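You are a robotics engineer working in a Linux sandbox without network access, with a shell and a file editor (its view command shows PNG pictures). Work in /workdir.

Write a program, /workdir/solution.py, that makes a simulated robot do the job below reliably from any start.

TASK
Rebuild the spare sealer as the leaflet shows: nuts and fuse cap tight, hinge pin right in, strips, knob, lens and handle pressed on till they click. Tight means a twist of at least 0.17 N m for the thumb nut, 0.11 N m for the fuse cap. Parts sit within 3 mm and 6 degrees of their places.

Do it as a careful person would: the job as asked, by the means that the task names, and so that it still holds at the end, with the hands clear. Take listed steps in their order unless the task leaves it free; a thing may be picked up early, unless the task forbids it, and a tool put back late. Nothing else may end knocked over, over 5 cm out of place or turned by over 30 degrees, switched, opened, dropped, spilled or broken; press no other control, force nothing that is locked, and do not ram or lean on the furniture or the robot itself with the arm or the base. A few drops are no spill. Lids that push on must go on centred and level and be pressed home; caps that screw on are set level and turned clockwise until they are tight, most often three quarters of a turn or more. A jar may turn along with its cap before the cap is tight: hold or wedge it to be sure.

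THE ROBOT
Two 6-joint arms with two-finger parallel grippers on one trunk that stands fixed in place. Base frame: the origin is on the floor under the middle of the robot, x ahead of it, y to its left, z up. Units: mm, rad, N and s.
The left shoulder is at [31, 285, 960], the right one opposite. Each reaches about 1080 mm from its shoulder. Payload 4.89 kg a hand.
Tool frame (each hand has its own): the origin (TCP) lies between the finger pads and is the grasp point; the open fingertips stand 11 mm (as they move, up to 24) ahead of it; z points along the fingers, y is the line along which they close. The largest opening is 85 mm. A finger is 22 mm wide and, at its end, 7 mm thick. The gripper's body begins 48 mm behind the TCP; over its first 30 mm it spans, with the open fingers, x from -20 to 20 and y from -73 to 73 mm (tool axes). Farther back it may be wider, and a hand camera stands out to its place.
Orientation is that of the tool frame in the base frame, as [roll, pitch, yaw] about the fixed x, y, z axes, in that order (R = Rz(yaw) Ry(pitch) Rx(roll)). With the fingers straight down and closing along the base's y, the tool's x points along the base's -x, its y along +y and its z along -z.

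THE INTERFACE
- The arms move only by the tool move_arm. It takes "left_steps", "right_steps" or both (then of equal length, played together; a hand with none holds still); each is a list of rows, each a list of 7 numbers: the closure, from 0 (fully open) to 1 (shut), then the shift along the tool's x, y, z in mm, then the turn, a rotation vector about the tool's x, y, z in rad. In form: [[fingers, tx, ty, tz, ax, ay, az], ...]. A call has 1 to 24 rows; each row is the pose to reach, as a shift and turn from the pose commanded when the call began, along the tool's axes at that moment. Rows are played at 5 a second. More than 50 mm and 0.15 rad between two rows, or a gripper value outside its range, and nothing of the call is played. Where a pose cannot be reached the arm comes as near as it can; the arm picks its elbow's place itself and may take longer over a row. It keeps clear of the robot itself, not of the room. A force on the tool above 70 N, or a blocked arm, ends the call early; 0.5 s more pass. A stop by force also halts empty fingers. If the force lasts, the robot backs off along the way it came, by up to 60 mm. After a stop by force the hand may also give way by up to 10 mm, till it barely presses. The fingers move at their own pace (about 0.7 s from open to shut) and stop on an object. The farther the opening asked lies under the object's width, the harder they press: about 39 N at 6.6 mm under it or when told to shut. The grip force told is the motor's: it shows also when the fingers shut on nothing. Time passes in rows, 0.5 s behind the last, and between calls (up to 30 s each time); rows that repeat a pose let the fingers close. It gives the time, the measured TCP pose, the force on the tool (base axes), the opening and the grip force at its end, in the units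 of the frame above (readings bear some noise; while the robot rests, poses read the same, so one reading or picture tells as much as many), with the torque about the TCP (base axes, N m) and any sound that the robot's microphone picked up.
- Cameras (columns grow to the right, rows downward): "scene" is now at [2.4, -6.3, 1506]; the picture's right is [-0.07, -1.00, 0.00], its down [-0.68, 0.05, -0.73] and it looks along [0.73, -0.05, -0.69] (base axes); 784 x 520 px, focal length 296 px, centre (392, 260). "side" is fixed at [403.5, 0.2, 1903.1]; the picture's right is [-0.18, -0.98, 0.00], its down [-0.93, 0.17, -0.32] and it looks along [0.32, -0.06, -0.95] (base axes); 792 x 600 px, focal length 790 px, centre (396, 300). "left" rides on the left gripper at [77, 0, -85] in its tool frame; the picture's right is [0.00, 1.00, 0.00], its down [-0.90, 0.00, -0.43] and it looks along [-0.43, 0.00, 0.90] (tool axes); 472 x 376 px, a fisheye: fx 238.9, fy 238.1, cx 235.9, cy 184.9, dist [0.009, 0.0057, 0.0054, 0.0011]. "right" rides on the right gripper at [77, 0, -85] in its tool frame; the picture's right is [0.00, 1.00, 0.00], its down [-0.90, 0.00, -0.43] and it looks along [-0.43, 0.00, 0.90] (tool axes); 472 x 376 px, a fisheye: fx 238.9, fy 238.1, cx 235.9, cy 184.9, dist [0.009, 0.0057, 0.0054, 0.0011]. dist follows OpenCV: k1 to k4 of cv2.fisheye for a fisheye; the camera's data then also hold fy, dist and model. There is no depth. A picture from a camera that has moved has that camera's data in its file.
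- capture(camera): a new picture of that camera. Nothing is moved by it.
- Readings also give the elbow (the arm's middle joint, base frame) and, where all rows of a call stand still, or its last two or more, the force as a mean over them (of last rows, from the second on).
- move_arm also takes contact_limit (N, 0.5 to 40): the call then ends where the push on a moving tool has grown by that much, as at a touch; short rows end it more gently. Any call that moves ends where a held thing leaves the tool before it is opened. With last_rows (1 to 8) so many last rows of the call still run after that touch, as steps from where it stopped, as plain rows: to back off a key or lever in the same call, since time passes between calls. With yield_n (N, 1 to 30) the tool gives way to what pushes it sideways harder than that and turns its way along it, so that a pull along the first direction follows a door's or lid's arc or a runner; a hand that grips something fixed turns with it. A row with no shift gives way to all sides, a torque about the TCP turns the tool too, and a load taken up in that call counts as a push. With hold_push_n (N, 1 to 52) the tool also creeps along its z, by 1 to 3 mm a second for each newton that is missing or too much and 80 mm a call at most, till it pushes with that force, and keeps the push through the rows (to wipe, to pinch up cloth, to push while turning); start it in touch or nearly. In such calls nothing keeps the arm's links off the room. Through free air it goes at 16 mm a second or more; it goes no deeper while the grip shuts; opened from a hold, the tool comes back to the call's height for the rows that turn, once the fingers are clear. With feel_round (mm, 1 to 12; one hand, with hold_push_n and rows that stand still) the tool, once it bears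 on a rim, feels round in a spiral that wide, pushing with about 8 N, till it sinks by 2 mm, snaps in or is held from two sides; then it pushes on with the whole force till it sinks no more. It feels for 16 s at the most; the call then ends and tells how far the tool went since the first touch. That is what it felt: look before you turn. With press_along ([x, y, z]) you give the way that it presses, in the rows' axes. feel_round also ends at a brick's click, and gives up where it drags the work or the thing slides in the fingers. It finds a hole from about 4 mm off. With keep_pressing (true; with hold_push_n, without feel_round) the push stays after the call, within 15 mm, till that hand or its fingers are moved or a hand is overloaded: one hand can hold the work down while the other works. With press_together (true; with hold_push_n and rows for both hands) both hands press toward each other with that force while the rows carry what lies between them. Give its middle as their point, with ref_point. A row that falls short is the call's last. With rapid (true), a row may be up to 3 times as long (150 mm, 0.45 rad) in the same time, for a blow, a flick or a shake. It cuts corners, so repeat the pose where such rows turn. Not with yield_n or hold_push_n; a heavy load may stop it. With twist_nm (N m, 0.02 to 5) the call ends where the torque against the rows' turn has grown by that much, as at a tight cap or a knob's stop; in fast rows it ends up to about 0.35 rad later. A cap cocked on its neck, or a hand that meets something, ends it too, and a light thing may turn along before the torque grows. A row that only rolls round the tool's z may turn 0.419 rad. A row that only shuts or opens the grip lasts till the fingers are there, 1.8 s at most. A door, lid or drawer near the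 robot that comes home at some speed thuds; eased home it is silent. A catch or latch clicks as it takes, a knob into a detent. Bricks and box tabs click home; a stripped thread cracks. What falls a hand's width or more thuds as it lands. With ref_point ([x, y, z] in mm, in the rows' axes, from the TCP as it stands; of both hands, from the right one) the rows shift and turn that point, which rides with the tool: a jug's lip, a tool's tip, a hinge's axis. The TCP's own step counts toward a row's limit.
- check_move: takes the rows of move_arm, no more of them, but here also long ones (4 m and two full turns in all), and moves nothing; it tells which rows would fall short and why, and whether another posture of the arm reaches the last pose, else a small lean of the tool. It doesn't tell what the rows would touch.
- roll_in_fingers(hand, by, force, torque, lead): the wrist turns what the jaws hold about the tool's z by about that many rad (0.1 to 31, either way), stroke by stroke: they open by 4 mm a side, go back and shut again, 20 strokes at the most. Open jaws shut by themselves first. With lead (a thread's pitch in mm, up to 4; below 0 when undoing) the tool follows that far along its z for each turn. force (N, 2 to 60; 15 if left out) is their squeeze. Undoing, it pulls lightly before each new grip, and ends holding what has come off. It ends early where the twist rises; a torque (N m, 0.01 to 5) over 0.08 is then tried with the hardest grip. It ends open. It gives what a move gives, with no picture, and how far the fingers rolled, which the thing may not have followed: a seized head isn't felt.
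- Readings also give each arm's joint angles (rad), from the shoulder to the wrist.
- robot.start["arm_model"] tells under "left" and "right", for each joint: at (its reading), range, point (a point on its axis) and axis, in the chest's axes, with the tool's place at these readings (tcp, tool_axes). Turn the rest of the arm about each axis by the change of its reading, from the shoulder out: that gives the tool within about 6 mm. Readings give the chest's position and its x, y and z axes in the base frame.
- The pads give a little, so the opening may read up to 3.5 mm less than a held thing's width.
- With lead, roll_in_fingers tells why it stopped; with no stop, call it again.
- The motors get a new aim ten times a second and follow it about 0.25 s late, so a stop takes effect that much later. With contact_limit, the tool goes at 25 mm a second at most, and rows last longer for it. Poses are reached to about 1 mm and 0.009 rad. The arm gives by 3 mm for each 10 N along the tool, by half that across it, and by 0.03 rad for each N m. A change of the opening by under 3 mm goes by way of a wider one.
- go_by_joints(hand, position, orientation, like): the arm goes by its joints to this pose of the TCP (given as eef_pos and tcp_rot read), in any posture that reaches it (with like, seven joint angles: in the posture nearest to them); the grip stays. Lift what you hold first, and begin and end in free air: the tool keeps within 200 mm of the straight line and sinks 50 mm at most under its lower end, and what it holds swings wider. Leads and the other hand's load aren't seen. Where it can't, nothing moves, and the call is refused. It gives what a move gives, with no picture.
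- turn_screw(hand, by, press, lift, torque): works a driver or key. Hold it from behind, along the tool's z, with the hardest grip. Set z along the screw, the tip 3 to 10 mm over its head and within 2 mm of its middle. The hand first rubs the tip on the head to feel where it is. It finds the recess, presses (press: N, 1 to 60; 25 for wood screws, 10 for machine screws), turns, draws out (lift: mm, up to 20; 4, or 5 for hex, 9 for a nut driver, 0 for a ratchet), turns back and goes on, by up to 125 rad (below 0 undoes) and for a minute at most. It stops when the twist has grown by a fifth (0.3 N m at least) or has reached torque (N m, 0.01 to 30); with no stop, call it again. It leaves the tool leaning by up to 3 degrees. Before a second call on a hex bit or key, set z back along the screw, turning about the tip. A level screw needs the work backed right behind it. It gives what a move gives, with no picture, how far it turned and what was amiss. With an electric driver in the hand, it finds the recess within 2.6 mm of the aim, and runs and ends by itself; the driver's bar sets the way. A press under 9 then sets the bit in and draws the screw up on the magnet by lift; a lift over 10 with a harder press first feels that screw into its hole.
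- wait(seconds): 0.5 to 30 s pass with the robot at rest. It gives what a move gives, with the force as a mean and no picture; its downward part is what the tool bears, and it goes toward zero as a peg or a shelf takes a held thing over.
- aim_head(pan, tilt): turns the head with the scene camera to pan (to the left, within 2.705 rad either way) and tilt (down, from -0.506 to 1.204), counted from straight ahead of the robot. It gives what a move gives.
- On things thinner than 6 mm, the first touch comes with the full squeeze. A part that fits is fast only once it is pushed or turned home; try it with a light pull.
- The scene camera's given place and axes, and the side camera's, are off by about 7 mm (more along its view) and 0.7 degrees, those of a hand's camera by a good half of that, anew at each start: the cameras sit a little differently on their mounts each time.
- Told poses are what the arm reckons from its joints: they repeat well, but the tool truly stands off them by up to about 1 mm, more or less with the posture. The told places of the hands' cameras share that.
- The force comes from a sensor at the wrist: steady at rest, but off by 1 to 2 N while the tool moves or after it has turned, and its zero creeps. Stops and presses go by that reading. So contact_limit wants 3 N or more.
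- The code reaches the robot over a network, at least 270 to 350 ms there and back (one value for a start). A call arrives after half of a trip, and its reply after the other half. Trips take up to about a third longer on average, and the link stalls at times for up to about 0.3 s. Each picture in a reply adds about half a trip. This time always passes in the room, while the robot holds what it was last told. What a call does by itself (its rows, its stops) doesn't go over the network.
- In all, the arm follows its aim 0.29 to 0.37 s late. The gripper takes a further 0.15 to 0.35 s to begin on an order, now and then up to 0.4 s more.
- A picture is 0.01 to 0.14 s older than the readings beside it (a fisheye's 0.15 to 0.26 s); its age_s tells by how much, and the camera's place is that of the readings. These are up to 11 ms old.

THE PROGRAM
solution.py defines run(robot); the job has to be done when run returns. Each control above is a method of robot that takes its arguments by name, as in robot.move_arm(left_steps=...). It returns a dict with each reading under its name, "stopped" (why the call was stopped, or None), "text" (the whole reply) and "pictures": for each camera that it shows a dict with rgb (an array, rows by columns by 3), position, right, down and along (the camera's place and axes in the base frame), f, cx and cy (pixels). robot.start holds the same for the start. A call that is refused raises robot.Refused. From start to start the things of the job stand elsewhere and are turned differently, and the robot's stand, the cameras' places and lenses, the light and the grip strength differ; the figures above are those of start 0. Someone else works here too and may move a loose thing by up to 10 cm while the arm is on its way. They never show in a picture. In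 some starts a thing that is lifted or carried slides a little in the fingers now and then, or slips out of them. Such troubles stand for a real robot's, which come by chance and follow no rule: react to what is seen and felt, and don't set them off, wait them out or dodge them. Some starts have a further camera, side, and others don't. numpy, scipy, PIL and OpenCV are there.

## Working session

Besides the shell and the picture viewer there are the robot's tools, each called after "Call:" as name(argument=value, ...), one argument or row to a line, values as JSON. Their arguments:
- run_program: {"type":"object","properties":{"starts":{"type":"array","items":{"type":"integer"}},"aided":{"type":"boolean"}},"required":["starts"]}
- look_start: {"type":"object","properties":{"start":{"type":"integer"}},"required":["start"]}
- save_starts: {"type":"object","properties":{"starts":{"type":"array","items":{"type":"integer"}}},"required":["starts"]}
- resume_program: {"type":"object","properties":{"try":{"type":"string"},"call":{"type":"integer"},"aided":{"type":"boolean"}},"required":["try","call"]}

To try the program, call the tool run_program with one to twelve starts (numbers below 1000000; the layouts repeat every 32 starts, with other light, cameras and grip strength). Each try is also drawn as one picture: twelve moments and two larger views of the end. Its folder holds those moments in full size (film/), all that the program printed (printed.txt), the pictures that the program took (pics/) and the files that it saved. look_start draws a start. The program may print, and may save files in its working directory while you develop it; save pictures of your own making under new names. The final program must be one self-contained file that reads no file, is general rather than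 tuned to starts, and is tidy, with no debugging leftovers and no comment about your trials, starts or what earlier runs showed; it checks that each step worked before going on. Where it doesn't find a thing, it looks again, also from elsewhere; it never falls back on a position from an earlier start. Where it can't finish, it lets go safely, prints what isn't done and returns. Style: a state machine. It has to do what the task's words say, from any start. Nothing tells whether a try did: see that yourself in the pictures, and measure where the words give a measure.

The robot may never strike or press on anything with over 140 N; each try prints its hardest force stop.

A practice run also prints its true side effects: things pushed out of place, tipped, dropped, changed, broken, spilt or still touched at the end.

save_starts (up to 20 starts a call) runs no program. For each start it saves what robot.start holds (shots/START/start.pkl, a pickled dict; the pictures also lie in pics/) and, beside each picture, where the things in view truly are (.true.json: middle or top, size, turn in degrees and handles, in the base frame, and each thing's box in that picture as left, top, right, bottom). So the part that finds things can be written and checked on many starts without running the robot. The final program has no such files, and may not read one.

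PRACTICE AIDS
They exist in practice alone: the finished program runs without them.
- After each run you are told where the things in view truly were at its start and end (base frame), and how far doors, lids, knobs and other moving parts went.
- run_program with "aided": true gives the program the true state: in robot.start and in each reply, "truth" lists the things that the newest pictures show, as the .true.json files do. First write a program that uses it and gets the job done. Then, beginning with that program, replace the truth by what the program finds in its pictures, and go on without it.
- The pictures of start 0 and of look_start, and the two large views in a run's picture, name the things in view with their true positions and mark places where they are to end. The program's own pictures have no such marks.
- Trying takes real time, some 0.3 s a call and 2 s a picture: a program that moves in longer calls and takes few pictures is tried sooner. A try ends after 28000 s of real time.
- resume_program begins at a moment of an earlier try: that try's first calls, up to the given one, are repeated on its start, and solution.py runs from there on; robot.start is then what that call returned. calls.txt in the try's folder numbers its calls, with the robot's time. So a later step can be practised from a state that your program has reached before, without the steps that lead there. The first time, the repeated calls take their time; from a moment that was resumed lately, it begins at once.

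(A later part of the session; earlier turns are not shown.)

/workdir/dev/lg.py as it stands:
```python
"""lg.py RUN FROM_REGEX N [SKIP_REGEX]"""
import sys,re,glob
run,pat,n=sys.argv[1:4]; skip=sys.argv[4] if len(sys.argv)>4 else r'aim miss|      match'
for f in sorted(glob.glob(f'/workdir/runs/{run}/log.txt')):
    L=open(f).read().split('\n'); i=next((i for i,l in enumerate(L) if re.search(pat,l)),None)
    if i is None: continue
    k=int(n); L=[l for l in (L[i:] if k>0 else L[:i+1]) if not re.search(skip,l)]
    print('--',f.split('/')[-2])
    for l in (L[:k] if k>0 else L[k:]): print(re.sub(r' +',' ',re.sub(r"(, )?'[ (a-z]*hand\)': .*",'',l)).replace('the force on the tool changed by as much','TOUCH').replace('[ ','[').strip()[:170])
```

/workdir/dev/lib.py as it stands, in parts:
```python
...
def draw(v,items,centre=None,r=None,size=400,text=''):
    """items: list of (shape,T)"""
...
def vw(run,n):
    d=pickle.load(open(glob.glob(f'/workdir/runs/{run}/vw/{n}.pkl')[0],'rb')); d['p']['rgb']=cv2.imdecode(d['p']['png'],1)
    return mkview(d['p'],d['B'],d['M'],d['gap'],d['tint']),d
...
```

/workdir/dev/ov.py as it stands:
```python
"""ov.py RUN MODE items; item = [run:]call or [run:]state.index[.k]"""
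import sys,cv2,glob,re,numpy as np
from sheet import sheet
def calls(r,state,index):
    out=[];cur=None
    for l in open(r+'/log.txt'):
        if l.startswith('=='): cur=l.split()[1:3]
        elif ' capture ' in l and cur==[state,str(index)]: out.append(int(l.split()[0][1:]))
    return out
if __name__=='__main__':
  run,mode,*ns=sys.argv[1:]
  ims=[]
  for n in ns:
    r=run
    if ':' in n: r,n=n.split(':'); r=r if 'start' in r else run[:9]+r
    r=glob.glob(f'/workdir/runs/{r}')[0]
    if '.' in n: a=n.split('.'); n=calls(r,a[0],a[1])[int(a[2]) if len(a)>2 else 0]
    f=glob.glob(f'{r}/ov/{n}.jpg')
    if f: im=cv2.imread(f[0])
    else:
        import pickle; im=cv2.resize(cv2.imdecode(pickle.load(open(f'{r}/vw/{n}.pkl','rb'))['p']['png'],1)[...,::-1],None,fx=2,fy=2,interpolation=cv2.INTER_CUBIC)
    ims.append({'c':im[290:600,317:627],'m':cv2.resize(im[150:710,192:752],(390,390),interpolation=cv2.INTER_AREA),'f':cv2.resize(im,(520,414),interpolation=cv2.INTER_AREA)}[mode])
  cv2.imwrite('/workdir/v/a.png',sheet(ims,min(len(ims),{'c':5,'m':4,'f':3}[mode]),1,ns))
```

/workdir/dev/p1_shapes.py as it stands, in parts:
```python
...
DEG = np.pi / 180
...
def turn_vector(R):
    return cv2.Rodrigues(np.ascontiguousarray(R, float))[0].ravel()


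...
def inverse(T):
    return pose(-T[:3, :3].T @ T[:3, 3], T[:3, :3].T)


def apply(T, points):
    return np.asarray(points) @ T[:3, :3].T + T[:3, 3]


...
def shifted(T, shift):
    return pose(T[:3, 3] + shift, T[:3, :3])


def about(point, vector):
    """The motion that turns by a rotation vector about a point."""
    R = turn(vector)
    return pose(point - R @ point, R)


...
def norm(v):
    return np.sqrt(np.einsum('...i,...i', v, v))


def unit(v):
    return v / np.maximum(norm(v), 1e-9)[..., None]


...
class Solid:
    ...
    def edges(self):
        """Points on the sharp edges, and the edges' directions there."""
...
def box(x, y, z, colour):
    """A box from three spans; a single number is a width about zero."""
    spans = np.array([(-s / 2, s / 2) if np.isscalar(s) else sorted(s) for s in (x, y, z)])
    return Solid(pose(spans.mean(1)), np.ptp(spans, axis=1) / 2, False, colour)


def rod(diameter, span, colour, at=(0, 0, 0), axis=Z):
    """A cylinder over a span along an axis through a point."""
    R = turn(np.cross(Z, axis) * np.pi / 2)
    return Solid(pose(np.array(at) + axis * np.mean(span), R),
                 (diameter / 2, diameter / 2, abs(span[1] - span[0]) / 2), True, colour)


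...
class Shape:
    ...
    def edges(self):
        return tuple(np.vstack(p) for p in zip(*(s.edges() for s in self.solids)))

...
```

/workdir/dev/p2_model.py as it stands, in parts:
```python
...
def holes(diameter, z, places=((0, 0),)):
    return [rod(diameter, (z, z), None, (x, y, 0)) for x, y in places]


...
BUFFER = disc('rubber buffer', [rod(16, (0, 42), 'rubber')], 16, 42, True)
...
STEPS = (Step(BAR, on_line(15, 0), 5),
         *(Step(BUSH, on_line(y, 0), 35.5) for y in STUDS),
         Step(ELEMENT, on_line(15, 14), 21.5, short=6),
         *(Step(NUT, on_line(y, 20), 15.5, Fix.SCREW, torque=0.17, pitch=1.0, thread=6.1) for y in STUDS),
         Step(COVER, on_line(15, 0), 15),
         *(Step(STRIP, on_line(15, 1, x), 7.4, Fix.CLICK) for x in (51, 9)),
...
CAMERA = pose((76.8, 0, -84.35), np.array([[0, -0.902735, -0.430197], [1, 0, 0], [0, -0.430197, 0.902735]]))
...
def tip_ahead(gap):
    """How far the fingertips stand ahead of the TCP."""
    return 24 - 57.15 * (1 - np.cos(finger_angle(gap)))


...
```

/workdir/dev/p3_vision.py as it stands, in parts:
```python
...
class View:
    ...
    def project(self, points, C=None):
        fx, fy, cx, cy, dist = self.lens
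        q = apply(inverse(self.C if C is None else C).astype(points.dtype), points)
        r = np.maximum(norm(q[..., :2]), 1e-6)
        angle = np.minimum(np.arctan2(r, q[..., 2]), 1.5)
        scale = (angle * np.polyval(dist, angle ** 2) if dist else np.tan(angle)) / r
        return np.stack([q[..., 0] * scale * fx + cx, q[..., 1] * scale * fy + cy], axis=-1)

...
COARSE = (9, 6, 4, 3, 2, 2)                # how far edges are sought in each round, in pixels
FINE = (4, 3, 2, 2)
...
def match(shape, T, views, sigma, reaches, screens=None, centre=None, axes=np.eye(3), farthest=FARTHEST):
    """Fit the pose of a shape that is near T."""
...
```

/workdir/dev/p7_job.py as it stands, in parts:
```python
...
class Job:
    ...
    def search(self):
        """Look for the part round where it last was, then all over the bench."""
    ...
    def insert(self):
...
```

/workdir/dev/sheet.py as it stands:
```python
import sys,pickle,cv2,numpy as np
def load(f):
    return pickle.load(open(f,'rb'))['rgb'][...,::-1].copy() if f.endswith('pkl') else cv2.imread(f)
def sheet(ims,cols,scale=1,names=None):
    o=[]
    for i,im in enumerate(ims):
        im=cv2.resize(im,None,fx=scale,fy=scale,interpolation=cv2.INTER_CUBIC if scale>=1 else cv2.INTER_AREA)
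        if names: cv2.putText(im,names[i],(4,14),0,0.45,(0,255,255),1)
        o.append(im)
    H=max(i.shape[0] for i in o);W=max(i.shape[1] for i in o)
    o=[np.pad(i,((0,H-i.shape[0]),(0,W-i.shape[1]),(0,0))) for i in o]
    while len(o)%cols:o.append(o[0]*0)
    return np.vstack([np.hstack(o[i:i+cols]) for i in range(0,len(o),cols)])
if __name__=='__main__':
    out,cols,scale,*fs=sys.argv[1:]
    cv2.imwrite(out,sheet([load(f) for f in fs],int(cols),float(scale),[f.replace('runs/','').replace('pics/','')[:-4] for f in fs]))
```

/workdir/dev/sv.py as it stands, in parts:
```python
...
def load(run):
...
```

```bash
cd /workdir; cat > dev/tw.py <<'E'
"""tw.py RUN : twist series of tighten phases"""
import sys,re,glob
for f in sorted(glob.glob(f'/workdir/runs/{sys.argv[1]}/log.txt')):
    cur=[];st='';n=0;first=None
    for l in open(f):
        if l.startswith('=='): st=l.split()[1:3]; cur=[]; n=0
        m=re.search(r'#(\d+) t\d+ [lr](\d+) .* M (\S+) (\S+) (\S+) g (\S+) (\S+)',l)
        if m and st and st[0]=='screw':
            if int(m[2])>8 and float(m[7])>2.5: n+=1
            if float(m[7])>15: cur.append(round(float(m[5])*100)); g=m[7]
        if l.startswith('TIGHT'): print(f.split('/')[-2][9:],st[1],'strokes',n,'grip',g,l.split()[1][0],*cur); cur=[]
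E
python3 dev/tw.py '014*'; python3 dev/lg.py '014_start8' 'TIGHT' -34 | cut -c1-110
```

```text
21 4 strokes 7 grip 22.4 F 0 13 18 16 -9 11 12 12 12 9 8 6 5 -4
21 4 strokes 8 grip 22.3 T 7 29
21 5 strokes 5 grip 22.1 F -1 11 16 13 -8 6 6 -2
21 5 strokes 6 grip 21.6 F 6 18 22 18 16 17 18 14 12 12 12 8 5 3 5 3 -3
21 5 strokes 7 grip 22.3 F 5 24 23 23 22 20 20 18 16 6 12 9 9 7 5 3
21 13 strokes 4 grip 22.3 T -2 14 12 13 14 13 11 5 10 14 19 20
26 4 strokes 7 grip 31.0 T -2 5 1 16 -13 12 14 18 18 21 26
26 5 strokes 7 grip 30.4 T -7 4 28
26 13 strokes 4 grip 30.6 T 1 27
3 4 strokes 7 grip 36.6 T 1 11 12 12 1 11 12 11 -2 0 0 0 14 21 5 29
3 5 strokes 7 grip 36.4 T 23 25 10 1 11 2 17 -17 16 20 28
3 13 strokes 4 grip 37.2 T -1 9 12 11 0 9 10 8 3 9 9 11 -1 35 21 33 -1 29
31 4 strokes 7 grip 38.4 T -3 -6 -3 23 30
31 5 strokes 7 grip 39.5 T 7 5 21 22 35
31 13 strokes 4 grip 38.3 T 1 3 3 0 3 11 20 2 27
5 4 strokes 7 grip 44.7 F 1 6 -2 2 18 15 4 -14 0 -4 -7
5 4 strokes 8 grip 44.9 F -2 -9 13 -2 7 25 24 15 -25 7 6 -5
5 4 strokes 9 grip 45.0 T -1 -8 14 7 2 28
5 5 strokes 7 grip 44.9 T 12 -3 -7 -8 1 22 -21 10 18 22 28
5 13 strokes 4 grip 44.7 T 0 -5 -7 -6 4 -5 -6 -6 1 -4 -7 -7 0 16 -2 14 -1 27
8 4 strokes 0 grip 27.9 F 6 -1 0 7 0 1 0 8 9 -1 1 4 7 8 7 0 1 1 2 8 1 7 8 7 -1 0 1 17 15 12 0 5 8 2
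8 4 strokes 0 grip 27.8 F -1 16 1 17 16 11 9 12 9 5 1
8 4 strokes 0 grip 27.2 F -1 20 3 19 17 17 15 12 12 6 7 2
8 4 strokes 0 grip 27.8 F 1 20 13 0 24 20 20 18 14 12 11 9 7 4
8 4 strokes 0 grip 28.1 F 1 10 0 23 23 17 19 18 16 14 12 8 6 2
8 4 strokes 0 grip 27.2 F 1 25 14 0 26 24 25 23 19 18 17 13 11 9 7 2
8 4 strokes 0 grip 27.5 T -1 24 15 3 30
8 5 strokes 7 grip 27.8 F -2 -4 -3 -4 -3 -4 -3 22 12 0 19 19 12 -16 13 8 10 9 7 3 -1
8 5 strokes 1 grip 28.1 T 4 8 31
8 13 strokes 4 grip 28.0 T 1 7 7 6 -1 6 5 7 -1 24 20 -3 15 30
-- 014_start8
#263 t542 r6 > [26.5 136.1 94.6] F -8.2 1.5 1.9 M 0.27 -0.05 0.08 g 24.9 15.1
#264 t543 r1 > [26.8 137.1 94.6] F -6.9 1.0 1.2 M 0.3 0.09 0.07 g 24.9 14.6
#265 t545 r1 > [27.6 137.7 94.6] F -4.6 3.2 1.4 M 0.36 -0.08 0.08 g 24.4 15.0
#266 t547 r1 > [28.2 137.1 94.7] F -0.8 -1.4 1.3 M 0.15 -0.08 0.03 g 31.7 0.1
#267 t549 r6 > [31.7 131.2 95.9] F -0.3 0.6 0.4 M -0.08 -0.01 0.0 g 31.7 0.1
#268 t551 r1 > [30.1 131.6 95.5] F -2.6 1.1 0.8 M -0.13 0.07 0.01 g 24.9 17.4
#269 t553 r6 > [26.5 136. 95.1] F -7.6 2.4 2.0 M 0.24 -0.04 0.07 g 24.9 17.5
#270 t554 r1 > [26.6 137.1 94.8] F -7.7 3.4 2.0 M 0.31 -0.12 0.08 g 24.9 17.7
#271 t555 r1 > [27.3 137.9 94.6] F -10.2 2.6 1.7 M 0.29 -0.12 0.07 g 24.9 17.5
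#272 t557 r1 > [27.3 138. 94.6] F -1.8 -2.1 1.5 M 0.25 -0.24 0.05 g 31.7 0.1
#273 t560 r6 > [31.5 131.5 95.2] F -0.4 0.5 0.2 M -0.07 -0.04 0.0 g 31.7 0.1
#274 t561 r1 > [30.3 131.6 95.6] F -3.4 -0.4 -0.1 M 0.02 0.03 -0.01 g 24.9 17.7
#275 t564 r6 > [27.8 135.9 94.6] F -5.2 1.7 1.0 M 0.25 -0.04 0.06 g 23.1 10.7
#276 t565 r1 > [28. 136.7 94.5] F -3.6 3.5 1.4 M 0.26 -0.09 0.09 g 23.1 10.2
#277 t567 r1 > [28.2 137.3 94.6] F -3.2 3.1 1.4 M 0.26 -0.21 0.09 g 23.1 10.1
#278 t569 r1 > [28.2 137.4 94.6] F -1.7 -1.6 1.3 M 0.18 -0.2 0.04 g 31.7 0.1
#279 t571 r6 > [31.2 131.3 95.2] F -0.2 0.2 0.3 M -0.04 0.0 0.0 g 31.7 0.1
#280 t572 r1 > [30.5 131.4 95.5] F -4.2 -0.1 0.2 M -0.02 -0.06 0.0 g 24.9 18.3
#281 t575 r6 > [28.7 135.9 95.2] F -4.1 3.4 1.2 M 0.21 -0.14 0.08 g 23.1 12.4
#282 t576 r1 > [28.7 136.4 95.1] F -4.5 2.9 1.3 M 0.2 -0.09 0.19 g 23.1 12.3
#283 t578 r1 > [29.7 136.3 95.1] F -3.9 0.8 1.0 M 0.28 -0.35 0.17 g 24.0 14.0
#284 t580 r1 > [29.6 134.2 95.1] F -2.1 -1.7 1.3 M 0.19 -0.27 0.05 g 32.3 0.1
#285 t582 r6 > [31.2 131.2 95.1] F -0.2 0.8 -0.1 M -0.13 -0.02 0.0 g 32.3 0.0
#286 t584 r1 > [30.1 131.3 95.4] F -3.0 0.1 0.5 M -0.01 0.1 0.01 g 24.9 27.8
#287 t585 r1 > [30. 131.2 95.4] F -4.2 -0.7 0.6 M -0.01 0.01 0.17 g 24.9 28.2
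#288 t586 r1 > [29.8 131.5 95.4] F -4.5 -1.5 0.1 M -0.09 0.09 0.15 g 24.9 28.0
#289 t587 r1 > [29.8 131.5 95.4] F -4.1 -0.2 0.3 M -0.04 0.02 0.12 g 24.9 27.7
#290 t589 r1 > [29.6 131.6 95.3] F -8.0 -1.0 -0.2 M -0.07 -0.01 0.0 g 24.9 27.7
#291 t590 r1 > [29.6 132.2 95.3] F -3.8 -2.2 0.3 M -0.04 0.12 0.05 g 24.4 27.9
#292 t591 r1 > [29.6 132.5 95.4] F -6.6 0.0 0.2 M -0.03 0.06 0.08 g 24.4 27.6
#293 t592 r1 > [29.4 132.7 95.3] F -2.6 0.4 0.7 M -0.02 0.12 0.02 g 24.0 27.9
#294 t594 r1 > [30.9 132.2 95.5] F -0.7 -0.1 0.7 M -0.01 -0.07 -0.01 g 31.9 0.1
#295 t596 r2 > [31.1 132. 95.6] F -0.4 0.1 -0.9 M 0.0 -0.04 -0.02 g 31.9 0.1
TIGHT False
```

```bash
cd /workdir; python3 dev/tw.py '00[5-9]*' | head -30;  python3 dev/tw.py '01[0-3]*' | head -40; grep -n "def tighten" -A22 dev/bak1/p*_job.py | head -60
```

```text
(no output)
```

```bash
cd /workdir; ls dev/bak1; grep -l "== screw" runs/*/log.txt | tr '\n' ' '; grep -n "def screw" -A42 dev/bak1/*job.py | head -70; python3 dev/lg.py '014_start21' '== screw 5' 50 | cut -c1-100
```

```text
e_debug.py
p1_shapes.py
p2_model.py
p3_vision.py
p4_plan.py
p5_hand.py
p6_bench.py
p7_job.py
runs/010_start7/log.txt runs/011_start12/log.txt runs/011_start5/log.txt runs/011_start7/log.txt runs/012_start0/log.txt runs/012_start1/log.txt runs/012_start11/log.txt runs/012_start12/log.txt runs/012_start2/log.txt runs/012_start3/log.txt runs/012_start4/log.txt runs/012_start9/log.txt runs/014_start21/log.txt runs/014_start26/log.txt runs/014_start3/log.txt runs/014_start31/log.txt runs/014_start5/log.txt runs/014_start8/log.txt 288:    def screw(self):
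289-        """Turn in strokes until the pads slip on the part with more than the twist asked for."""
290-        step, part = self.step, self.part
291-        hand, arc = screwing_arc(step, self.leg.hand, self.hands, self.bench.terrain(part))
292-        width = step.kind.grips[0].width
293-        self.engage(hand).travel(shifted(arc[0], Z * 35), self.bench.airspace(), 50)
294-        self.leg.hand = hand
295-        seat = self.seat_in(hand.look(), part.solids)
296-        arc = seat @ inverse(step.seat) @ arc
297-        sweep = (len(arc) - 1) * ARC_STEP
298-        stroke = [shifted(T, Z * step.pitch * (sweep - k * ARC_STEP) / (2 * np.pi)) for k, T in enumerate(arc)]
299-        hand.jaws(width + 7)
300-        hand.move(stroke[0], 5, contact_limit=6)
301-        squeeze = 4.5
302-        for _ in range(int(1.3 * 2 * np.pi * step.thread / step.pitch / sweep) + 5):
303-            hand.jaws(width - squeeze)
304-            if hand.reading('grasp_force') < 3 or hand.gap > width + 3:
305-                raise Mishap('it is not on its thread')
306-            hand.follow(stroke[2::2], rapid=True)
307-            twist = hand.reading('wrist_torque')[2]
308-            hand.jaws(width + 7)
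309-            twist -= hand.reading('wrist_torque')[2]
310-            if twist > step.torque + 0.08:
311-                break
312-            hand.follow(stroke[-4::-3] + stroke[:1], rapid=True)
313-            if twist > 0.06:
314-                squeeze, stroke = squeeze + 1.8, stroke[:11]
315-        else:
316-            raise Mishap('it does not get tight')
317-        self.lift(hand)
318-        return State.CHECK
319-
320-    def check(self):
321-        hand, part, step = self.leg.hand, self.part, self.step
322-        hand.jaws(70)
323-        view = hand.look()
324-        seat = self.seat_in(view, part.solids)
325-        screens = self.bench.screens(part.centre, part.kind.shape.radius, part)
326-        found = match(part.kind.shape, seat, [view], (1.5, 1.5, 1.5, 0.01, 0.02, 0.02), COARSE, screens)
327-        print('CHECK', step.kind.name, xyzr(inverse(seat) @ found.T), found.support, found.seen)
328-        part.fitted, self.mishaps = True, 0
329-        if self.index == len(STEPS) - 1:
330-            return State.FINISH
-- 014_start21
== screw 5 thumb nut t663.5 call279 cpu46
#280 t667 r11 > [29.9 -105. 130. ] F -0.3 -1.0 -3.0 M 0.14 -0.03 0.01 g 50.3 0.0
#281 capture right [[29.1, 136.4, 76.1, 177, 0], [29.2, -103.6, 82.1, -53, 0]]
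SEAT [0.09 0.14 0.06] 0.07
#282 t669 r1 > [30. -104.9 130.2] F -0.6 -1.4 -3.4 M 0.21 -0.07 0.01 g 32.5 0.1
#283 t672 r7 conta6 > [30. -105. 95.4] F 0.3 -0.1 -0.2 M 0.01 0.06 0.01 g 32.5 0.0
#284 t673 r1 > [30.1 -103.9 95.9] F 1.0 3.3 0.2 M -0.05 0.04 -0.02 g 24.8 11.4
#285 t678 r19 > [28.1 -105.8 94.8] F -5.4 2.8 12.4 M -0.78 0.29 0.03 g 22.8 7.0
#286 t680 r1 > [28.5 -104.5 94.8] F -7.3 5.6 13.4 M -0.79 0.35 0.0 g 22.8 7.4
#287 t681 r1 > [28.9 -103.9 94.7] F -5.9 7.1 12.5 M -0.86 0.36 0.0 g 22.8 7.2
#288 t683 r1 > [28.9 -103.8 94.7] F 2.4 5.6 12.5 M -0.83 0.27 -0.03 g 32.5 0.1
#289 t687 r14 > [31.7 -104.9 96. ] F 0.3 0.1 -0.1 M -0.02 0.03 0.0 g 32.5 0.0
#290 t689 r1 > [31.6 -103.8 96.3] F 0.4 3.0 -0.3 M 0.06 0.03 -0.04 g 23.6 6.5
#291 t694 r19 > [28.9 -105. 95.1] F -5.5 5.8 12.6 M -0.73 0.37 0.01 g 22.8 6.0
#292 t695 r1 > [28.8 -104.2 94.9] F -7.1 7.6 12.9 M -0.78 0.34 0.0 g 22.8 6.0
#293 t696 r1 > [29. -103.8 94.9] F -6.0 8.9 12.3 M -0.74 0.3 -0.01 g 22.8 5.6
#294 t698 r1 > [29. -103.7 94.9] F 2.5 5.4 12.6 M -0.8 0.27 -0.03 g 31.6 0.1
#295 t702 r14 > [32. -105. 96.1] F 0.2 0.1 -0.2 M 0.01 0.04 -0.01 g 31.6 0.2
#296 t704 r1 > [32.3 -104. 96.4] F 1.1 3.0 -0.2 M 0.03 0.05 -0.04 g 23.6 5.7
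STOP stopped in row 10 (right hand): the held thing left the tool; the commanded pose is now the mea
#297 t706 r19 > [29.1 -104.5 95.7] F 2.4 4.9 2.8 M -0.13 0.11 0.01 g 23.1 5.1 row 10: the held thing
thumb nut: row 1 steps farther than a row can; nothing moved
== recover 5 thumb nut t706.2 call298 cpu46
#299 t708 r1 > [28.9 -105.8 95.8] F 0.9 1.6 2.9 M -0.22 0.12 -0.01 g 28.7 0.0
#300 t710 r3 > [28.6 -105.5 137.6] F 0.9 1.4 2.7 M -0.18 0.13 -0.03 g 28.7 0.1
== plan 5 thumb nut t710.0 call300 cpu46
== search 5 thumb nut t710.0 call300 cpu46
#301 t713 r8 > [0.7 -115.3 185.9] F 1.7 2.9 6.4 M -0.46 0.16 0.01 g 85.2 0.1
#302 capture right [[29.1, 136.4, 76.1, 177, 0], [29.2, -103.6, 80.1, -44, 0]]
#303 t716 r10 > [50.9 -67.9 175.8] F 2.6 5.2 11.2 M -1.06 0.48 -0.04 g 85.2 0.1
#304 capture right [[29.1, 136.4, 76.1, 177, 0], [29.2, -103.6, 80.1, -44, 0]]
#305 t722 r19 > [36.5 -135.5 185.9] F 0.2 0.2 0.8 M 0.0 0.04 -0.01 g 85.2 0.1
#306 capture right [[29.1, 136.4, 76.1, 177, 0], [29.2, -103.6, 80.1, -44, 0]]
HUNT 23 0.68 [29.7 -104.8 79.8] tilt 2 dir -2; 0.67 [29.5 -104.8 80. ] tilt 4 dir -5; 0.67 [29.8 -10
ATSEAT 3 [0.24 2.88] 0.69 3.0
#307 t727 r12 > [41.3 -105.7 143.3] F 1.0 2.5 6.7 M -0.35 0.19 -0.03 g 85.2 0.0
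#308 capture right [[29.1, 136.4, 76.1, 177, 0], [29.2, -103.6, 80.1, -44, 0]]
#309 t731 r11 > [22.8 -114.6 143.7] F 1.8 5.2 12.2 M -0.67 0.18 -0.03 g 85.2 0.1
#310 capture right [[29.1, 136.4, 76.1, 177, 0], [29.2, -103.6, 80.1, -44, 0]]
#311 t736 r18 > [22.8 -95.9 143.4] F 0.6 0.3 0.6 M -0.06 0.1 -0.01 g 85.2 0.0
#312 capture right [[29.1, 136.4, 76.1, 177, 0], [29.2, -103.6, 80.1, -44, 0]]
HUNT 8 0.64 [29.8 -104.7 80.3] tilt 4 dir -8; 0.64 [30.1 -104.7 84.2] tilt 176 dir 173; 0.63 [30.1 -
ATSEAT 3 [0.27 3.26] 0.64 3.0
FOUND [29.8 -104.7 80.3] tilt 4 dir -8 true [[29.1, 136.4, 76.1, 177, 0], [29.2, -103.6, 80.1, -44, 
== plan 5 thumb nut t736.2 call312 cpu49
== screw 5 thumb nut t736.2 call312 cpu49
#313 t741 r7 > [30. -105. 130.2] F 0.5 0.3 0.3 M -0.03 0.08 -0.01 g 50.3 0.0
#314 capture right [[29.1, 136.4, 76.1, 177, 0], [29.2, -103.6, 80.1, -44, 0]]
SEAT [0.17 0.15 0.09] 0.06
#315 t743 r1 > [30.1 -105. 130.1] F 0.6 -0.1 0.9 M 0.03 0.1 -0.01 g 32.5 0.1
```

```bash
cd /workdir; cat > /tmp/h1.py <<'E'
import sys; sys.path.insert(0,'/workdir/dev')
exec(open('/workdir/dev/lib.py').read())
out=[]
for r in sorted(glob.glob('/workdir/runs/01[0-9]_*')):
    prev=None
    for n in sorted(int(f.split('/')[-1][:-4]) for f in glob.glob(r+'/vw/*.pkl')):
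        d=pickle.load(open(f'{r}/vw/{n}.pkl','rb'))
        if d.get('state') in('insert','set_down') and prev=='pick' and d['held'] is not None: out.append((r.split('/')[-1],n,d['index'],'true' in d))
        prev=d.get('state')
pickle.dump(out,open('/tmp/held.pkl','wb'))
from collections import Counter
print(Counter((o[0],o[3]) for o in out))
E
python3 /tmp/h1.py; grep -m3 capture runs/012_start0/log.txt | tail -1;  grep -A3 -m1 "== insert 9" runs/012_start0/log.txt;  grep -A3 -m1 "== insert 9" runs/011_start5/log.txt; cat shots/0/pics/*scene.true.json | head -c 700
```

```text
Counter({('014_start26', True): 25, ('014_start8', True): 23, ('014_start5', True): 20, ('014_start3', True): 19, ('014_start31', True): 19, ('012_start1', False): 18, ('012_start11', False): 18, ('012_start9', False): 18, ('014_start21', True): 18, ('012_start0', False): 17, ('012_start2', False): 17, ('012_start4', False): 17, ('011_start12', False): 16, ('012_start12', False): 15, ('011_start5', False): 14, ('011_start7', False): 14, ('012_start3', False): 13})
   #7 capture left 
== insert 9 rubber buffer t835.7 call355 cpu35
   #356 t842 r24  > [ 27.5 176.7 124.2] F 0.6 3.0 3.3 M -0.48 0.07 -0.06 g 16.1 45.0   
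   #357 capture right [[27.5, 175.3, 91.1]]
      aim miss [-1.07  0.1   0.03] [ 0.15 -0.32  0.28]
{"time_s": 0.0, "things": [{"name": "ceramic bush", "centre": [885.0, -496.0, 747.0], "size": [18.0, 18.0, 14.0], "yaw": -21.0, "tilt": 0, "foot_top_z": [740.0, 754.0]}, {"name": "ceramic bush", "centre": [875.0, -335.0, 747.0], "size": [18.0, 18.0, 14.0], "yaw": -55.0, "tilt": 0, "foot_top_z": [740.0, 754.0]}, {"name": "insulating bar", "centre": [769.0, -331.0, 749.0], "size": [200.0, 14.0, 14.0], "yaw": -101.0, "tilt": 86, "foot_top_z": [740.0, 758.0], "box": [438, 258, 494, 268]}, {"name": "heating element", "centre": [694.0, -111.0, 757.0], "size": [258.0, 18.0, 6.0], "yaw": -88.0, "tilt": 4, "foot_top_z": [746.0, 768.0], "box": [412, 273, 446, 279]}, {"name": "glass cloth cover", "cent
```

```bash
cd /workdir; cat > /tmp/h2.py <<'E'
import sys,re; sys.path.insert(0,'/workdir/dev')
exec(open('/workdir/dev/lib.py').read())
res=[]
for run,n,idx,_ in pickle.load(open('/tmp/held.pkl','rb')):
    v,d=vw(run,n); kind=STEPS[idx].kind; shape=kind.shape
    l=[l for l in open(f'/workdir/runs/{run}/log.txt') if l.strip().startswith(f'#{n} capture')][0]
    tr=eval(l[l.index('['):]) if '[' in l else []
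    tool=inverse(d['B'])@v.told@inverse(CAMERA)
    T,across=tool@d['held'],tool[:3,1]
    pads=apply(tool,Z*(tip_ahead(d['gap'])-5)); sight,down=unit(pads-v.C[:3,3]),unit(across[2]*across-Z)
    firm=match(shape,T,[v],(0.7,0.4,0.2,0.004,0.01,0.004),FINE,None,pads,np.c_[np.cross(across,sight),across,sight])
    trials=[match(shape,shifted(about(pads,swing*DEG*across)@T,drop*down),[v],(1.2,0.4,4,0.004,0.05,0.004),COARSE,None,pads,np.c_[np.cross(across,down),across,down]) for drop,swing in((0,0),(5,0),(-5,0),(10,0),(5,9),(5,-9))]
    slid=max(trials,key=lambda m:m.support); c=shape.edges[0]
    moved=norm(v.project(apply(slid.T,c))-v.project(apply(T,c))).mean()
    t=min(tr,key=lambda t:norm(np.array(t[:3])-apply(T,shape.middle))) if tr else None
    A=np.c_[np.cross(across,down),across,down]
    def e(M): return (apply(M,shape.middle)-apply(T,shape.middle))@A
    te=(np.array(t[:3])-apply(T,shape.middle))@A if t else np.zeros(3)
    use=moved>2.5 and slid.support>1.2*firm.support+0.05
    if use or norm(te)>3.3: print(run[1:3],run[9:],n,kind.name.split()[-1],'true',te.round(1),t[4:] if t else None,f'firm {firm.support:.2f} slid {slid.support:.2f} mv{moved:.1f}',e(slid.T).round(1),round(turn_vector((slid.T@inverse(T))[:3,:3])@across/DEG),'USE' if use else '')
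E
python3 /tmp/h2.py | sed 's/  */ /g'
```

```text
11 12 331 buffer true [-1. -0.1 0.4] [] firm 0.43 slid 0.81 mv3.0 [-0.2 0. -0.2] -6 USE
11 12 513 pin true [-0.7 -1.7 0.8] [] firm 0.43 slid 0.64 mv3.1 [-0.3 -0.2 3.3] 9 USE
11 5 357 buffer true [-1.6 -1. 1.4] [] firm 0.49 slid 0.73 mv2.8 [-0.4 0.1 1.9] -4 USE
11 7 291 strip true [-0.7 0.7 4.2] [] firm 0.52 slid 0.62 mv1.6 [-1.6 -0.3 2.4] 1 
11 7 315 buffer true [-2.1 0. 0.3] [] firm 0.38 slid 0.76 mv3.5 [-0.7 -0. -0.6] -7 USE
12 1 375 buffer true [-0.6 0.4 -0.1] [] firm 0.38 slid 0.83 mv2.9 [-0.4 -0. 0.3] -6 USE
12 1 504 pin true [ 1.1 -0.1 -0.3] [] firm 0.48 slid 0.74 mv3.6 [0.5 0.5 4.1] 11 USE
12 11 310 buffer true [-1.5 0.3 0.7] [] firm 0.43 slid 0.80 mv3.4 [-0.3 0. -0.4] -6 USE
12 11 458 pin true [-1. 0.2 0.8] [] firm 0.37 slid 0.61 mv4.4 [0.5 0.3 4.7] 14 USE
12 12 245 buffer true [-1.5 0.1 -0.2] [] firm 0.60 slid 0.82 mv2.9 [-0.3 -0.1 0. ] -6 USE
12 12 387 pin true [-0.8 -1.7 1.2] [] firm 0.39 slid 0.57 mv4.3 [ 0.4 -0.1 5.1] 13 USE
12 2 395 buffer true [-0.8 0.9 1.4] [] firm 0.47 slid 0.86 mv3.1 [-0.7 0.5 0.4] -6 USE
12 3 75 bush true [-3.2 -1. 1.1] [] firm 0.86 slid 0.87 mv1.5 [-0.7 0.1 -0.1] -7 
12 3 242 strip true [-0.7 -0.3 3.3] [] firm 0.51 slid 0.89 mv3.0 [-2.3 0.1 5.4] -1 USE
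12 3 290 fuse true [-3.2 -0. 1.4] [] firm 0.58 slid 0.60 mv1.8 [ 0. 0. -1.9] -1 
12 3 308 module true [ 0.2 -0.3 5.5] [] firm 0.77 slid 0.85 mv4.8 [0.4 0.1 4.1] -1 
12 4 286 strip true [-0.5 -0.2 0.4] [] firm 0.55 slid 0.74 mv8.7 [ 0.3 0.2 -8.4] 5 USE
12 4 305 buffer true [-4.6 -0.8 -1. ] [] firm 0.46 slid 0.80 mv3.8 [-2.2 -0.5 -0.2] -8 USE
12 4 447 pin true [-1.8 1.4 0.6] [] firm 0.31 slid 0.45 mv3.3 [0.6 0.2 3.1] 10 USE
12 9 317 buffer true [ 0.8 1. -0.1] [] firm 0.37 slid 0.65 mv2.5 [0.6 0.1 1. ] -4 USE
12 9 465 pin true [ 0.3 -0.3 -0.3] [] firm 0.39 slid 0.56 mv3.5 [ 0. -0.1 3.7] 11 USE
14 21 463 strip true [0. 0.2 0.2] [0] firm 0.56 slid 0.75 mv6.1 [-0.3 -0.7 -5.2] 3 USE
14 21 489 strip true [-0.7 -0.3 0.4] [1] firm 0.53 slid 0.83 mv6.3 [-0.5 0.7 -6.7] 5 USE
14 21 684 pin true [ 2.6 1.4 -2.2] [5] firm 0.58 slid 0.67 mv4.1 [-0.7 0.1 6.1] 13 
14 26 416 buffer true [-0.9 -1.2 -0.9] [2] firm 0.43 slid 0.84 mv4.1 [-2.7 -0.5 0.7] -9 USE
14 26 750 pin true [-0.3 -1.7 -0. ] [16] firm 0.45 slid 0.72 mv3.5 [-0.2 0.2 4.1] 10 USE
14 3 222 nut true [-3.2 -1.3 0.2] [0] firm 0.58 slid 0.73 mv2.4 [-1.1 -0. -0.6] 6 
14 3 386 strip true [0.2 0.5 7.9] [5] firm 0.66 slid 0.81 mv11.0 [ 0.8 -0.1 7.9] 6 
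14 3 451 buffer true [-4.3 0.2 0.3] [1] firm 0.35 slid 0.72 mv4.2 [-2.1 0.1 0.1] -9 USE
14 3 683 pin true [-3.7 -0.1 0.1] [11] firm 0.28 slid 0.33 mv3.3 [-0.4 -0.2 -1.9] 0 
14 31 151 bush true [-0.1 0.4 -0.7] [1] firm 0.55 slid 0.82 mv3.3 [-2.5 -0.1 1.4] -12 USE
14 5 420 cover true [2. 1.4 4.4] [1] firm 0.56 slid 0.73 mv5.1 [ 0.8 -0.1 3.7] 1 USE
14 5 528 buffer true [-0.3 -1.2 2.1] [1] firm 0.54 slid 0.76 mv3.1 [-0.4 0.3 2.4] -4 USE
14 5 697 pin true [ 3.6 0.8 -0.8] [3] firm 0.51 slid 0.52 mv0.7 [-0.5 0.2 0.5] 1 
14 8 57 bar true [-4.2 0. 0.8] [7] firm 0.76 slid 0.77 mv1.6 [ 0. -0.3 -0.8] 1 
14 8 663 buffer true [-3.4 0.8 0. ] [0] firm 0.52 slid 0.85 mv1.7 [-1.6 0.1 0.7] -3 
14 8 790 arm true [-0.9 0.3 -0.5] [0] firm 0.45 slid 0.63 mv6.8 [ 0.3 -0.4 0.4] 3 USE
14 8 813 pin true [1.1 1.3 1.1] [54] firm 0.49 slid 0.66 mv5.5 [ 0.1 -0. 7.3] 14 USE
14 8 912 pin true [0.8 1.4 0.9] [124] firm 0.42 slid 0.58 mv4.4 [ 0.4 -0.2 5.3] 12 USE
```

```bash
cd /workdir; cat > /tmp/h3.py <<'E'
import sys,re; sys.path.insert(0,'/workdir/dev')
exec(open('/workdir/dev/lib.py').read())
ims=[]
for a in sys.argv[1:]:
    r,s,n=a.split(':'); v,d=vw(f'0{r}_start{s}',int(n)); shape=STEPS[d['index']].kind.shape
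    tool=inverse(d['B'])@v.told@inverse(CAMERA); T=tool@d['held']
    ims.append(draw(v,[(shape,T)],size=330,text=a,r=45 if shape.radius<40 else 110))
cv2.imwrite('/workdir/v/a.png',sheet(ims,4,1))
E
python3 /tmp/h3.py 12:1:375 14:26:416 14:3:451 14:31:151 12:1:504 12:11:458 14:21:489 12:4:286
```

```text
(no output)
```

View /workdir/v/a.png

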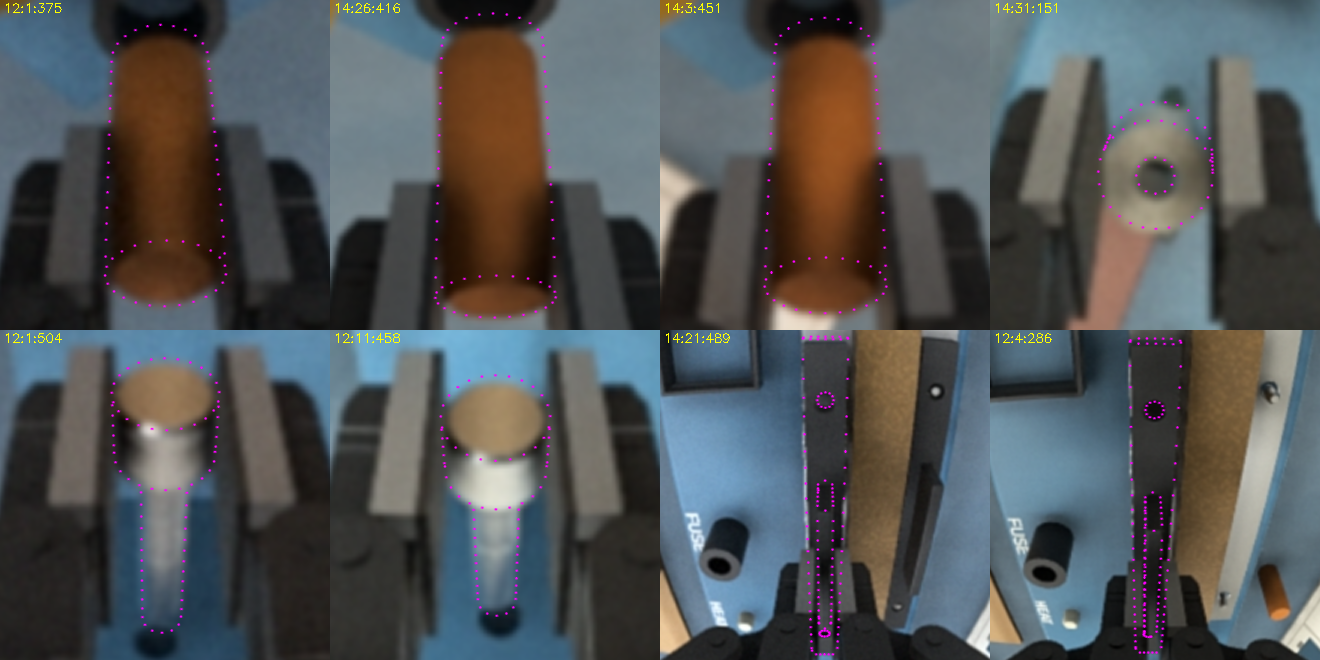

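```bash
cd /workdir; cat > /tmp/h4.py <<'E'
import sys,re; sys.path.insert(0,'/workdir/dev')
exec(open('/workdir/dev/lib.py').read())
def samples(idxs):
    S=[]
    for run,n,idx,_ in pickle.load(open('/tmp/held.pkl','rb')):
        if idx in idxs:
            v,d=vw(run,n); S.append((v,inverse(d['B'])@v.told@inverse(CAMERA),d))
    return S
def score(shape,S):
    o=[];m=[]
    for v,tool,d in S:
        T,across=tool@d['held'],tool[:3,1]
        pads=apply(tool,Z*(tip_ahead(d['gap'])-5)); sight=unit(pads-v.C[:3,3]); A=np.c_[np.cross(across,sight),across,sight]
        f=match(shape,T,[v],(0.7,0.4,0.2,0.004,0.01,0.004),FINE,None,pads,A); o.append(f.support); m.append((f.T-T)[:3,3]@A[:,0])
    return f'{np.mean(o):.2f} dx{np.mean(m):.1f}'
if __name__=='__main__':
  S=samples([9])
  for d2,h,d3 in [(16,1,16),(14,2,16),(12,2,16),(12,3,16),(10,3,16),(13,4,16),(12,4,16),(10,4,16),(12,6,16),(13,8,16),(12,3,14.5),(12,3,13)]:
    print('buffer',d2,h,d3,score(Shape(rod(d2,(0,h),'rubber'),rod(16,(h,40.5 if d3<16 else 42),'rubber'),*[rod(d3,(40.5,42),'rubber')]*(d3<16)),S))
  S=samples([16])
  for d2,h,L,c,d0 in [(16,1,61,'metal',7.6),(14,1.5,61,'metal',7.6),(14,1.5,61,'wood',7.6),(14,2,62,'wood',7.6),(13,2,61,'wood',7.6),(14,1.5,60,'wood',7.6),(15,1,60,'wood',7.6),(15,1,59,'wood',7.6),(14,1.5,60,'metal',7.6),(14,1.5,60,'wood',8)]:
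    print('pin',d2,h,L,c,d0,score(Shape(rod(d0,(0,48),'metal'),rod(16,(48,L-h),'metal'),rod(d2,(L-h,L),c)),S))
  S=samples([7,8])
  for L,h,l,H in [(160,7.5,60,27),(158,7.5,60,27),(156,7.5,60,27),(160,6,60,27),(160,8,60,28),(160,7,56,27),(154,7.5,60,27)]:
    print('strip',L,h,l,H,score(Shape(box(L,14,(0,h),'black'),box(l,5,(h,H),'black'),*holes(5.3,h,((60,0),(-60,0)))),S))
E
python3 /tmp/h4.py; python3 - <<'E'
import json,glob
seen={}
for f in glob.glob('/workdir/shots/0/pics/*.true.json'):
    for t in json.load(open(f))['things']: seen[t['name']]=t['size']
print(seen)
E
```

```text
buffer 16 1 16 0.49 dx-0.4
buffer 14 2 16 0.57 dx0.1
buffer 12 2 16 0.58 dx0.2
buffer 12 3 16 0.64 dx0.3
buffer 10 3 16 0.63 dx0.3
buffer 13 4 16 0.66 dx0.4
buffer 12 4 16 0.67 dx0.4
buffer 10 4 16 0.66 dx0.5
buffer 12 6 16 0.68 dx0.6
buffer 13 8 16 0.66 dx0.5
buffer 12 3 14.5 0.69 dx0.1
buffer 12 3 13 0.69 dx-0.1
pin 16 1 61 metal 7.6 0.43 dx-0.1
pin 14 1.5 61 metal 7.6 0.47 dx-0.1
pin 14 1.5 61 wood 7.6 0.47 dx-0.0
pin 14 2 62 wood 7.6 0.42 dx-0.3
pin 13 2 61 wood 7.6 0.49 dx0.1
pin 14 1.5 60 wood 7.6 0.47 dx0.4
pin 15 1 60 wood 7.6 0.44 dx0.1
pin 15 1 59 wood 7.6 0.42 dx0.4
pin 14 1.5 60 metal 7.6 0.43 dx0.3
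pin 14 1.5 60 wood 8 0.46 dx0.4
strip 160 7.5 60 27 0.68 dx-0.1
strip 158 7.5 60 27 0.70 dx0.3
strip 156 7.5 60 27 0.64 dx0.3
strip 160 6 60 27 0.70 dx-0.4
strip 160 8 60 28 0.67 dx0.1
strip 160 7 56 27 0.69 dx-0.2
strip 154 7.5 60 27 0.60 dx0.1
{'ceramic bush': [18.0, 18.0, 14.0], 'insulating bar': [200.0, 14.0, 14.0], 'heating element': [258.0, 18.0, 6.0], 'glass cloth cover': [170.0, 60.0, 17.0], 'timer module': [44.0, 37.0, 35.0], 'cartridge fuse': [10.0, 10.0, 38.0], 'rubber buffer': [16.0, 16.0, 42.0], 'spare sealer arm': [367.0, 30.0, 52.0], 'hinge pin': [16.0, 61.0, 16.0], 'thumb nut': [25.0, 25.0, 13.0], 'clamp strip': [160.0, 14.0, 27.0], 'timer knob': [23.0, 23.0, 18.0], 'fuse cap': [28.0, 28.0, 28.0]}
```

```bash
cd /workdir; cat > /tmp/h5.py <<'E'
exec(open('/tmp/h4.py').read().split("if __name__")[0])
S=samples([9])
ims=[]
for v,tool,d in sorted(S,key=lambda s:-s[0].rgb.mean())[:4]:
    T=tool@d['held']; c=v.project(apply(T,BUFFER.shape.middle)); x,y=c.astype(int)
    ims.append(cv2.resize(np.asarray(d['p']['rgb'])[y-48:y+52,x-30:x+30,::-1],None,fx=4.5,fy=4.5,interpolation=cv2.INTER_CUBIC))
cv2.imwrite('/workdir/v/a.png',np.hstack(ims))
for d2,h,d3,h3 in [(13,4,14,1),(13,4,13,1.5),(13,4,13,4),(13,3,13,3),(12,3,13,1),(12,5,14,1),(13,2,13,2),(12,2,12,2),(14,4,14,4)]:
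    print('buffer',d2,h,d3,h3,score(Shape(rod(d2,(0,h),'rubber'),rod(16,(h,42-h3),'rubber'),rod(d3,(42-h3,42),'rubber')),S))
S=samples([16])
for d2,h,c,d1,h1,d0,h0 in [(13.5,1.5,'metal',16,1,7.6,1),(13.5,1.5,'metal',13.5,1.5,7.6,1),(13.5,1.5,'metal',16,1,6,2),(13.5,1.5,'metal',16,1,6,4),(13.5,2.5,'metal',16,1,6,3),(14.5,2.5,'metal',16,1,6,3)]:
    print('pin',d2,h,c,d1,h1,d0,h0,score(Shape(rod(d0,(0,h0),'metal'),rod(7.6,(h0,48),'metal'),rod(d1,(48,48+h1),'metal'),rod(16,(48+h1,61-h),'metal'),rod(d2,(61-h,61),c)),S))
E
python3 /tmp/h5.py
```

```text
buffer 13 4 14 1 0.71 dx0.1
buffer 13 4 13 1.5 0.72 dx-0.1
buffer 13 4 13 4 0.73 dx-0.1
buffer 13 3 13 3 0.71 dx-0.2
buffer 12 3 13 1 0.68 dx-0.1
buffer 12 5 14 1 0.70 dx0.2
buffer 13 2 13 2 0.69 dx-0.3
buffer 12 2 12 2 0.69 dx-0.4
buffer 14 4 14 4 0.70 dx-0.1
pin 13.5 1.5 metal 16 1 7.6 1 0.40 dx-0.1
pin 13.5 1.5 metal 13.5 1.5 7.6 1 0.35 dx-0.2
pin 13.5 1.5 metal 16 1 6 2 0.44 dx-0.1
pin 13.5 1.5 metal 16 1 6 4 0.46 dx-0.2
pin 13.5 2.5 metal 16 1 6 3 0.45 dx-0.2
pin 14.5 2.5 metal 16 1 6 3 0.48 dx-0.3
```

View /workdir/v/a.png

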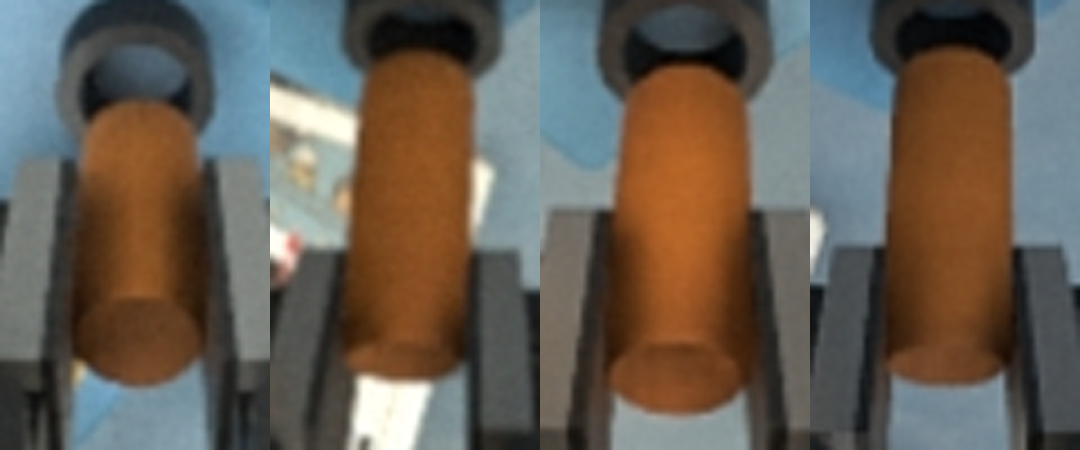

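```bash
cd /workdir; python3 dev/lg.py '014_start26' '== drag 0' 9 | cut -c1-120; python3 dev/lg.py '014_start26' '== drag 15' 9| cut -c1-120; python3 dev/lg.py '014_start31' '== drag 2' 9 | cut -c1-120; python3 dev/ov.py 014_start26 f drag.15 search.15.0 search.15.1
```

```text
-- 014_start26
== drag 0 insulating bar t96.3 call50 cpu27
#51 t129 r22 > [-542.3 -740.3 390.3] F -0.2 -1.4 -2.5 M 0.17 0.0 -0.05 g 85.3 0.0
#52 t135 l24 > [77.4 -10. 102.9] F 1.1 0.1 1.5 M 0.06 0.25 -0.1 g 60.5 0.1
#53 t137 l4 > [117.1 -57.5 85.4] F 0.8 -0.1 0.5 M 0.05 0.16 -0.04 g 60.5 0.0
#54 capture left [[116.4, -65.2, 7.5, 97, 0]]
#55 t140 l1 > [117.1 -57.4 85. ] F 1.1 0.0 0.7 M 0.04 0.2 -0.08 g 0.0 24.9
#56 t142 l8 conta5 > [117.7 -57.4 47.4] F -0.4 0.3 0.0 M -0.02 -0.06 0.02 g 0.0 25.3
STOP stopped in row 9 (left hand): TOUCH as was asked; the commanded pose now lies on the row's line, as far along as th
#57 t145 l9 conta3 > [117.6 -57.5 38.3] F 0.0 0.1 1.1 M -0.02 -0.01 0.0 g 0.0 24.8 row 9: TOUCH
-- 014_start26
== drag 15 spare sealer arm t1272.7 call556 cpu76
#557 t1281 r24 > [-539. -731.1 385.7] F 1.0 -2.6 -4.9 M 0.29 0.17 -0.09 g 69.9 0.1
#558 t1283 r3 > [-543.1 -741. 389.6] F 0.6 -2.4 -4.9 M 0.26 0.13 -0.08 g 69.9 0.0
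#559 t1290 l24 > [-104.8 -30.3 128.5] F 0.3 0.6 -0.3 M -0.13 0.01 -0.01 g 60.1 0.1
#560 t1292 l3 > [-91.7 -55.2 119.4] F 0.7 0.7 0.1 M -0.15 0.07 0.01 g 60.1 0.1
#561 capture left [[-84.6, -58.9, 26.5, -88, 0]]
#562 t1295 l1 > [-91.9 -56.2 118.6] F 0.6 0.9 -0.1 M -0.17 0.04 0.0 g 0.0 25.0
#563 t1298 l10 conta5 > [-91.7 -56. 73.8] F -0.3 -0.6 -0.2 M 0.09 -0.02 0.0 g 0.0 24.9
#564 t1300 l9 conta3 > [-91.6 -55.6 66.4] F 0.3 0.2 0.8 M -0.01 0.05 0.02 g 0.0 24.9 row 7: TOUCH
-- 014_start31
== drag 2 ceramic bush t214.3 call93 cpu29
#94 t221 r7 > [91.1 2.1 79.2] F 2.0 3.4 1.2 M -0.5 0.27 -0.07 g 60.1 0.1
#95 capture right [[87.4, 1.3, 7.6, 179, 0], [29.3, 134.3, 57.6, 153, 0]]
#96 t223 r1 > [91.2 2. 79. ] F 2.2 3.3 1.4 M -0.5 0.3 -0.06 g 0.0 30.5
#97 t226 r7 conta5 > [91. 1.8 49.3] F -0.1 0.1 -0.2 M -0.02 -0.01 0.0 g 0.0 30.9
#98 t228 r9 conta3 > [91.2 2.2 40.4] F 0.2 0.1 0.8 M -0.05 0.06 0.01 g 0.0 30.1 row 8: TOUCH
#99 t229 r1 > [91.2 2.3 40.3] F -0.1 -0.1 1.9 M 0.01 0.02 0.01 g 0.0 30.4
#100 t233 r16 conta8 > [120.6 -49.4 38. ] F 0.1 0.2 -0.6 M 0.0 -0.01 -0.01 g 0.0 30.9
#101 t234 r1 > [121.3 -49.3 54.8] F 0.3 -0.4 -0.4 M 0.08 0.04 0.03 g 0.0 30.5
```

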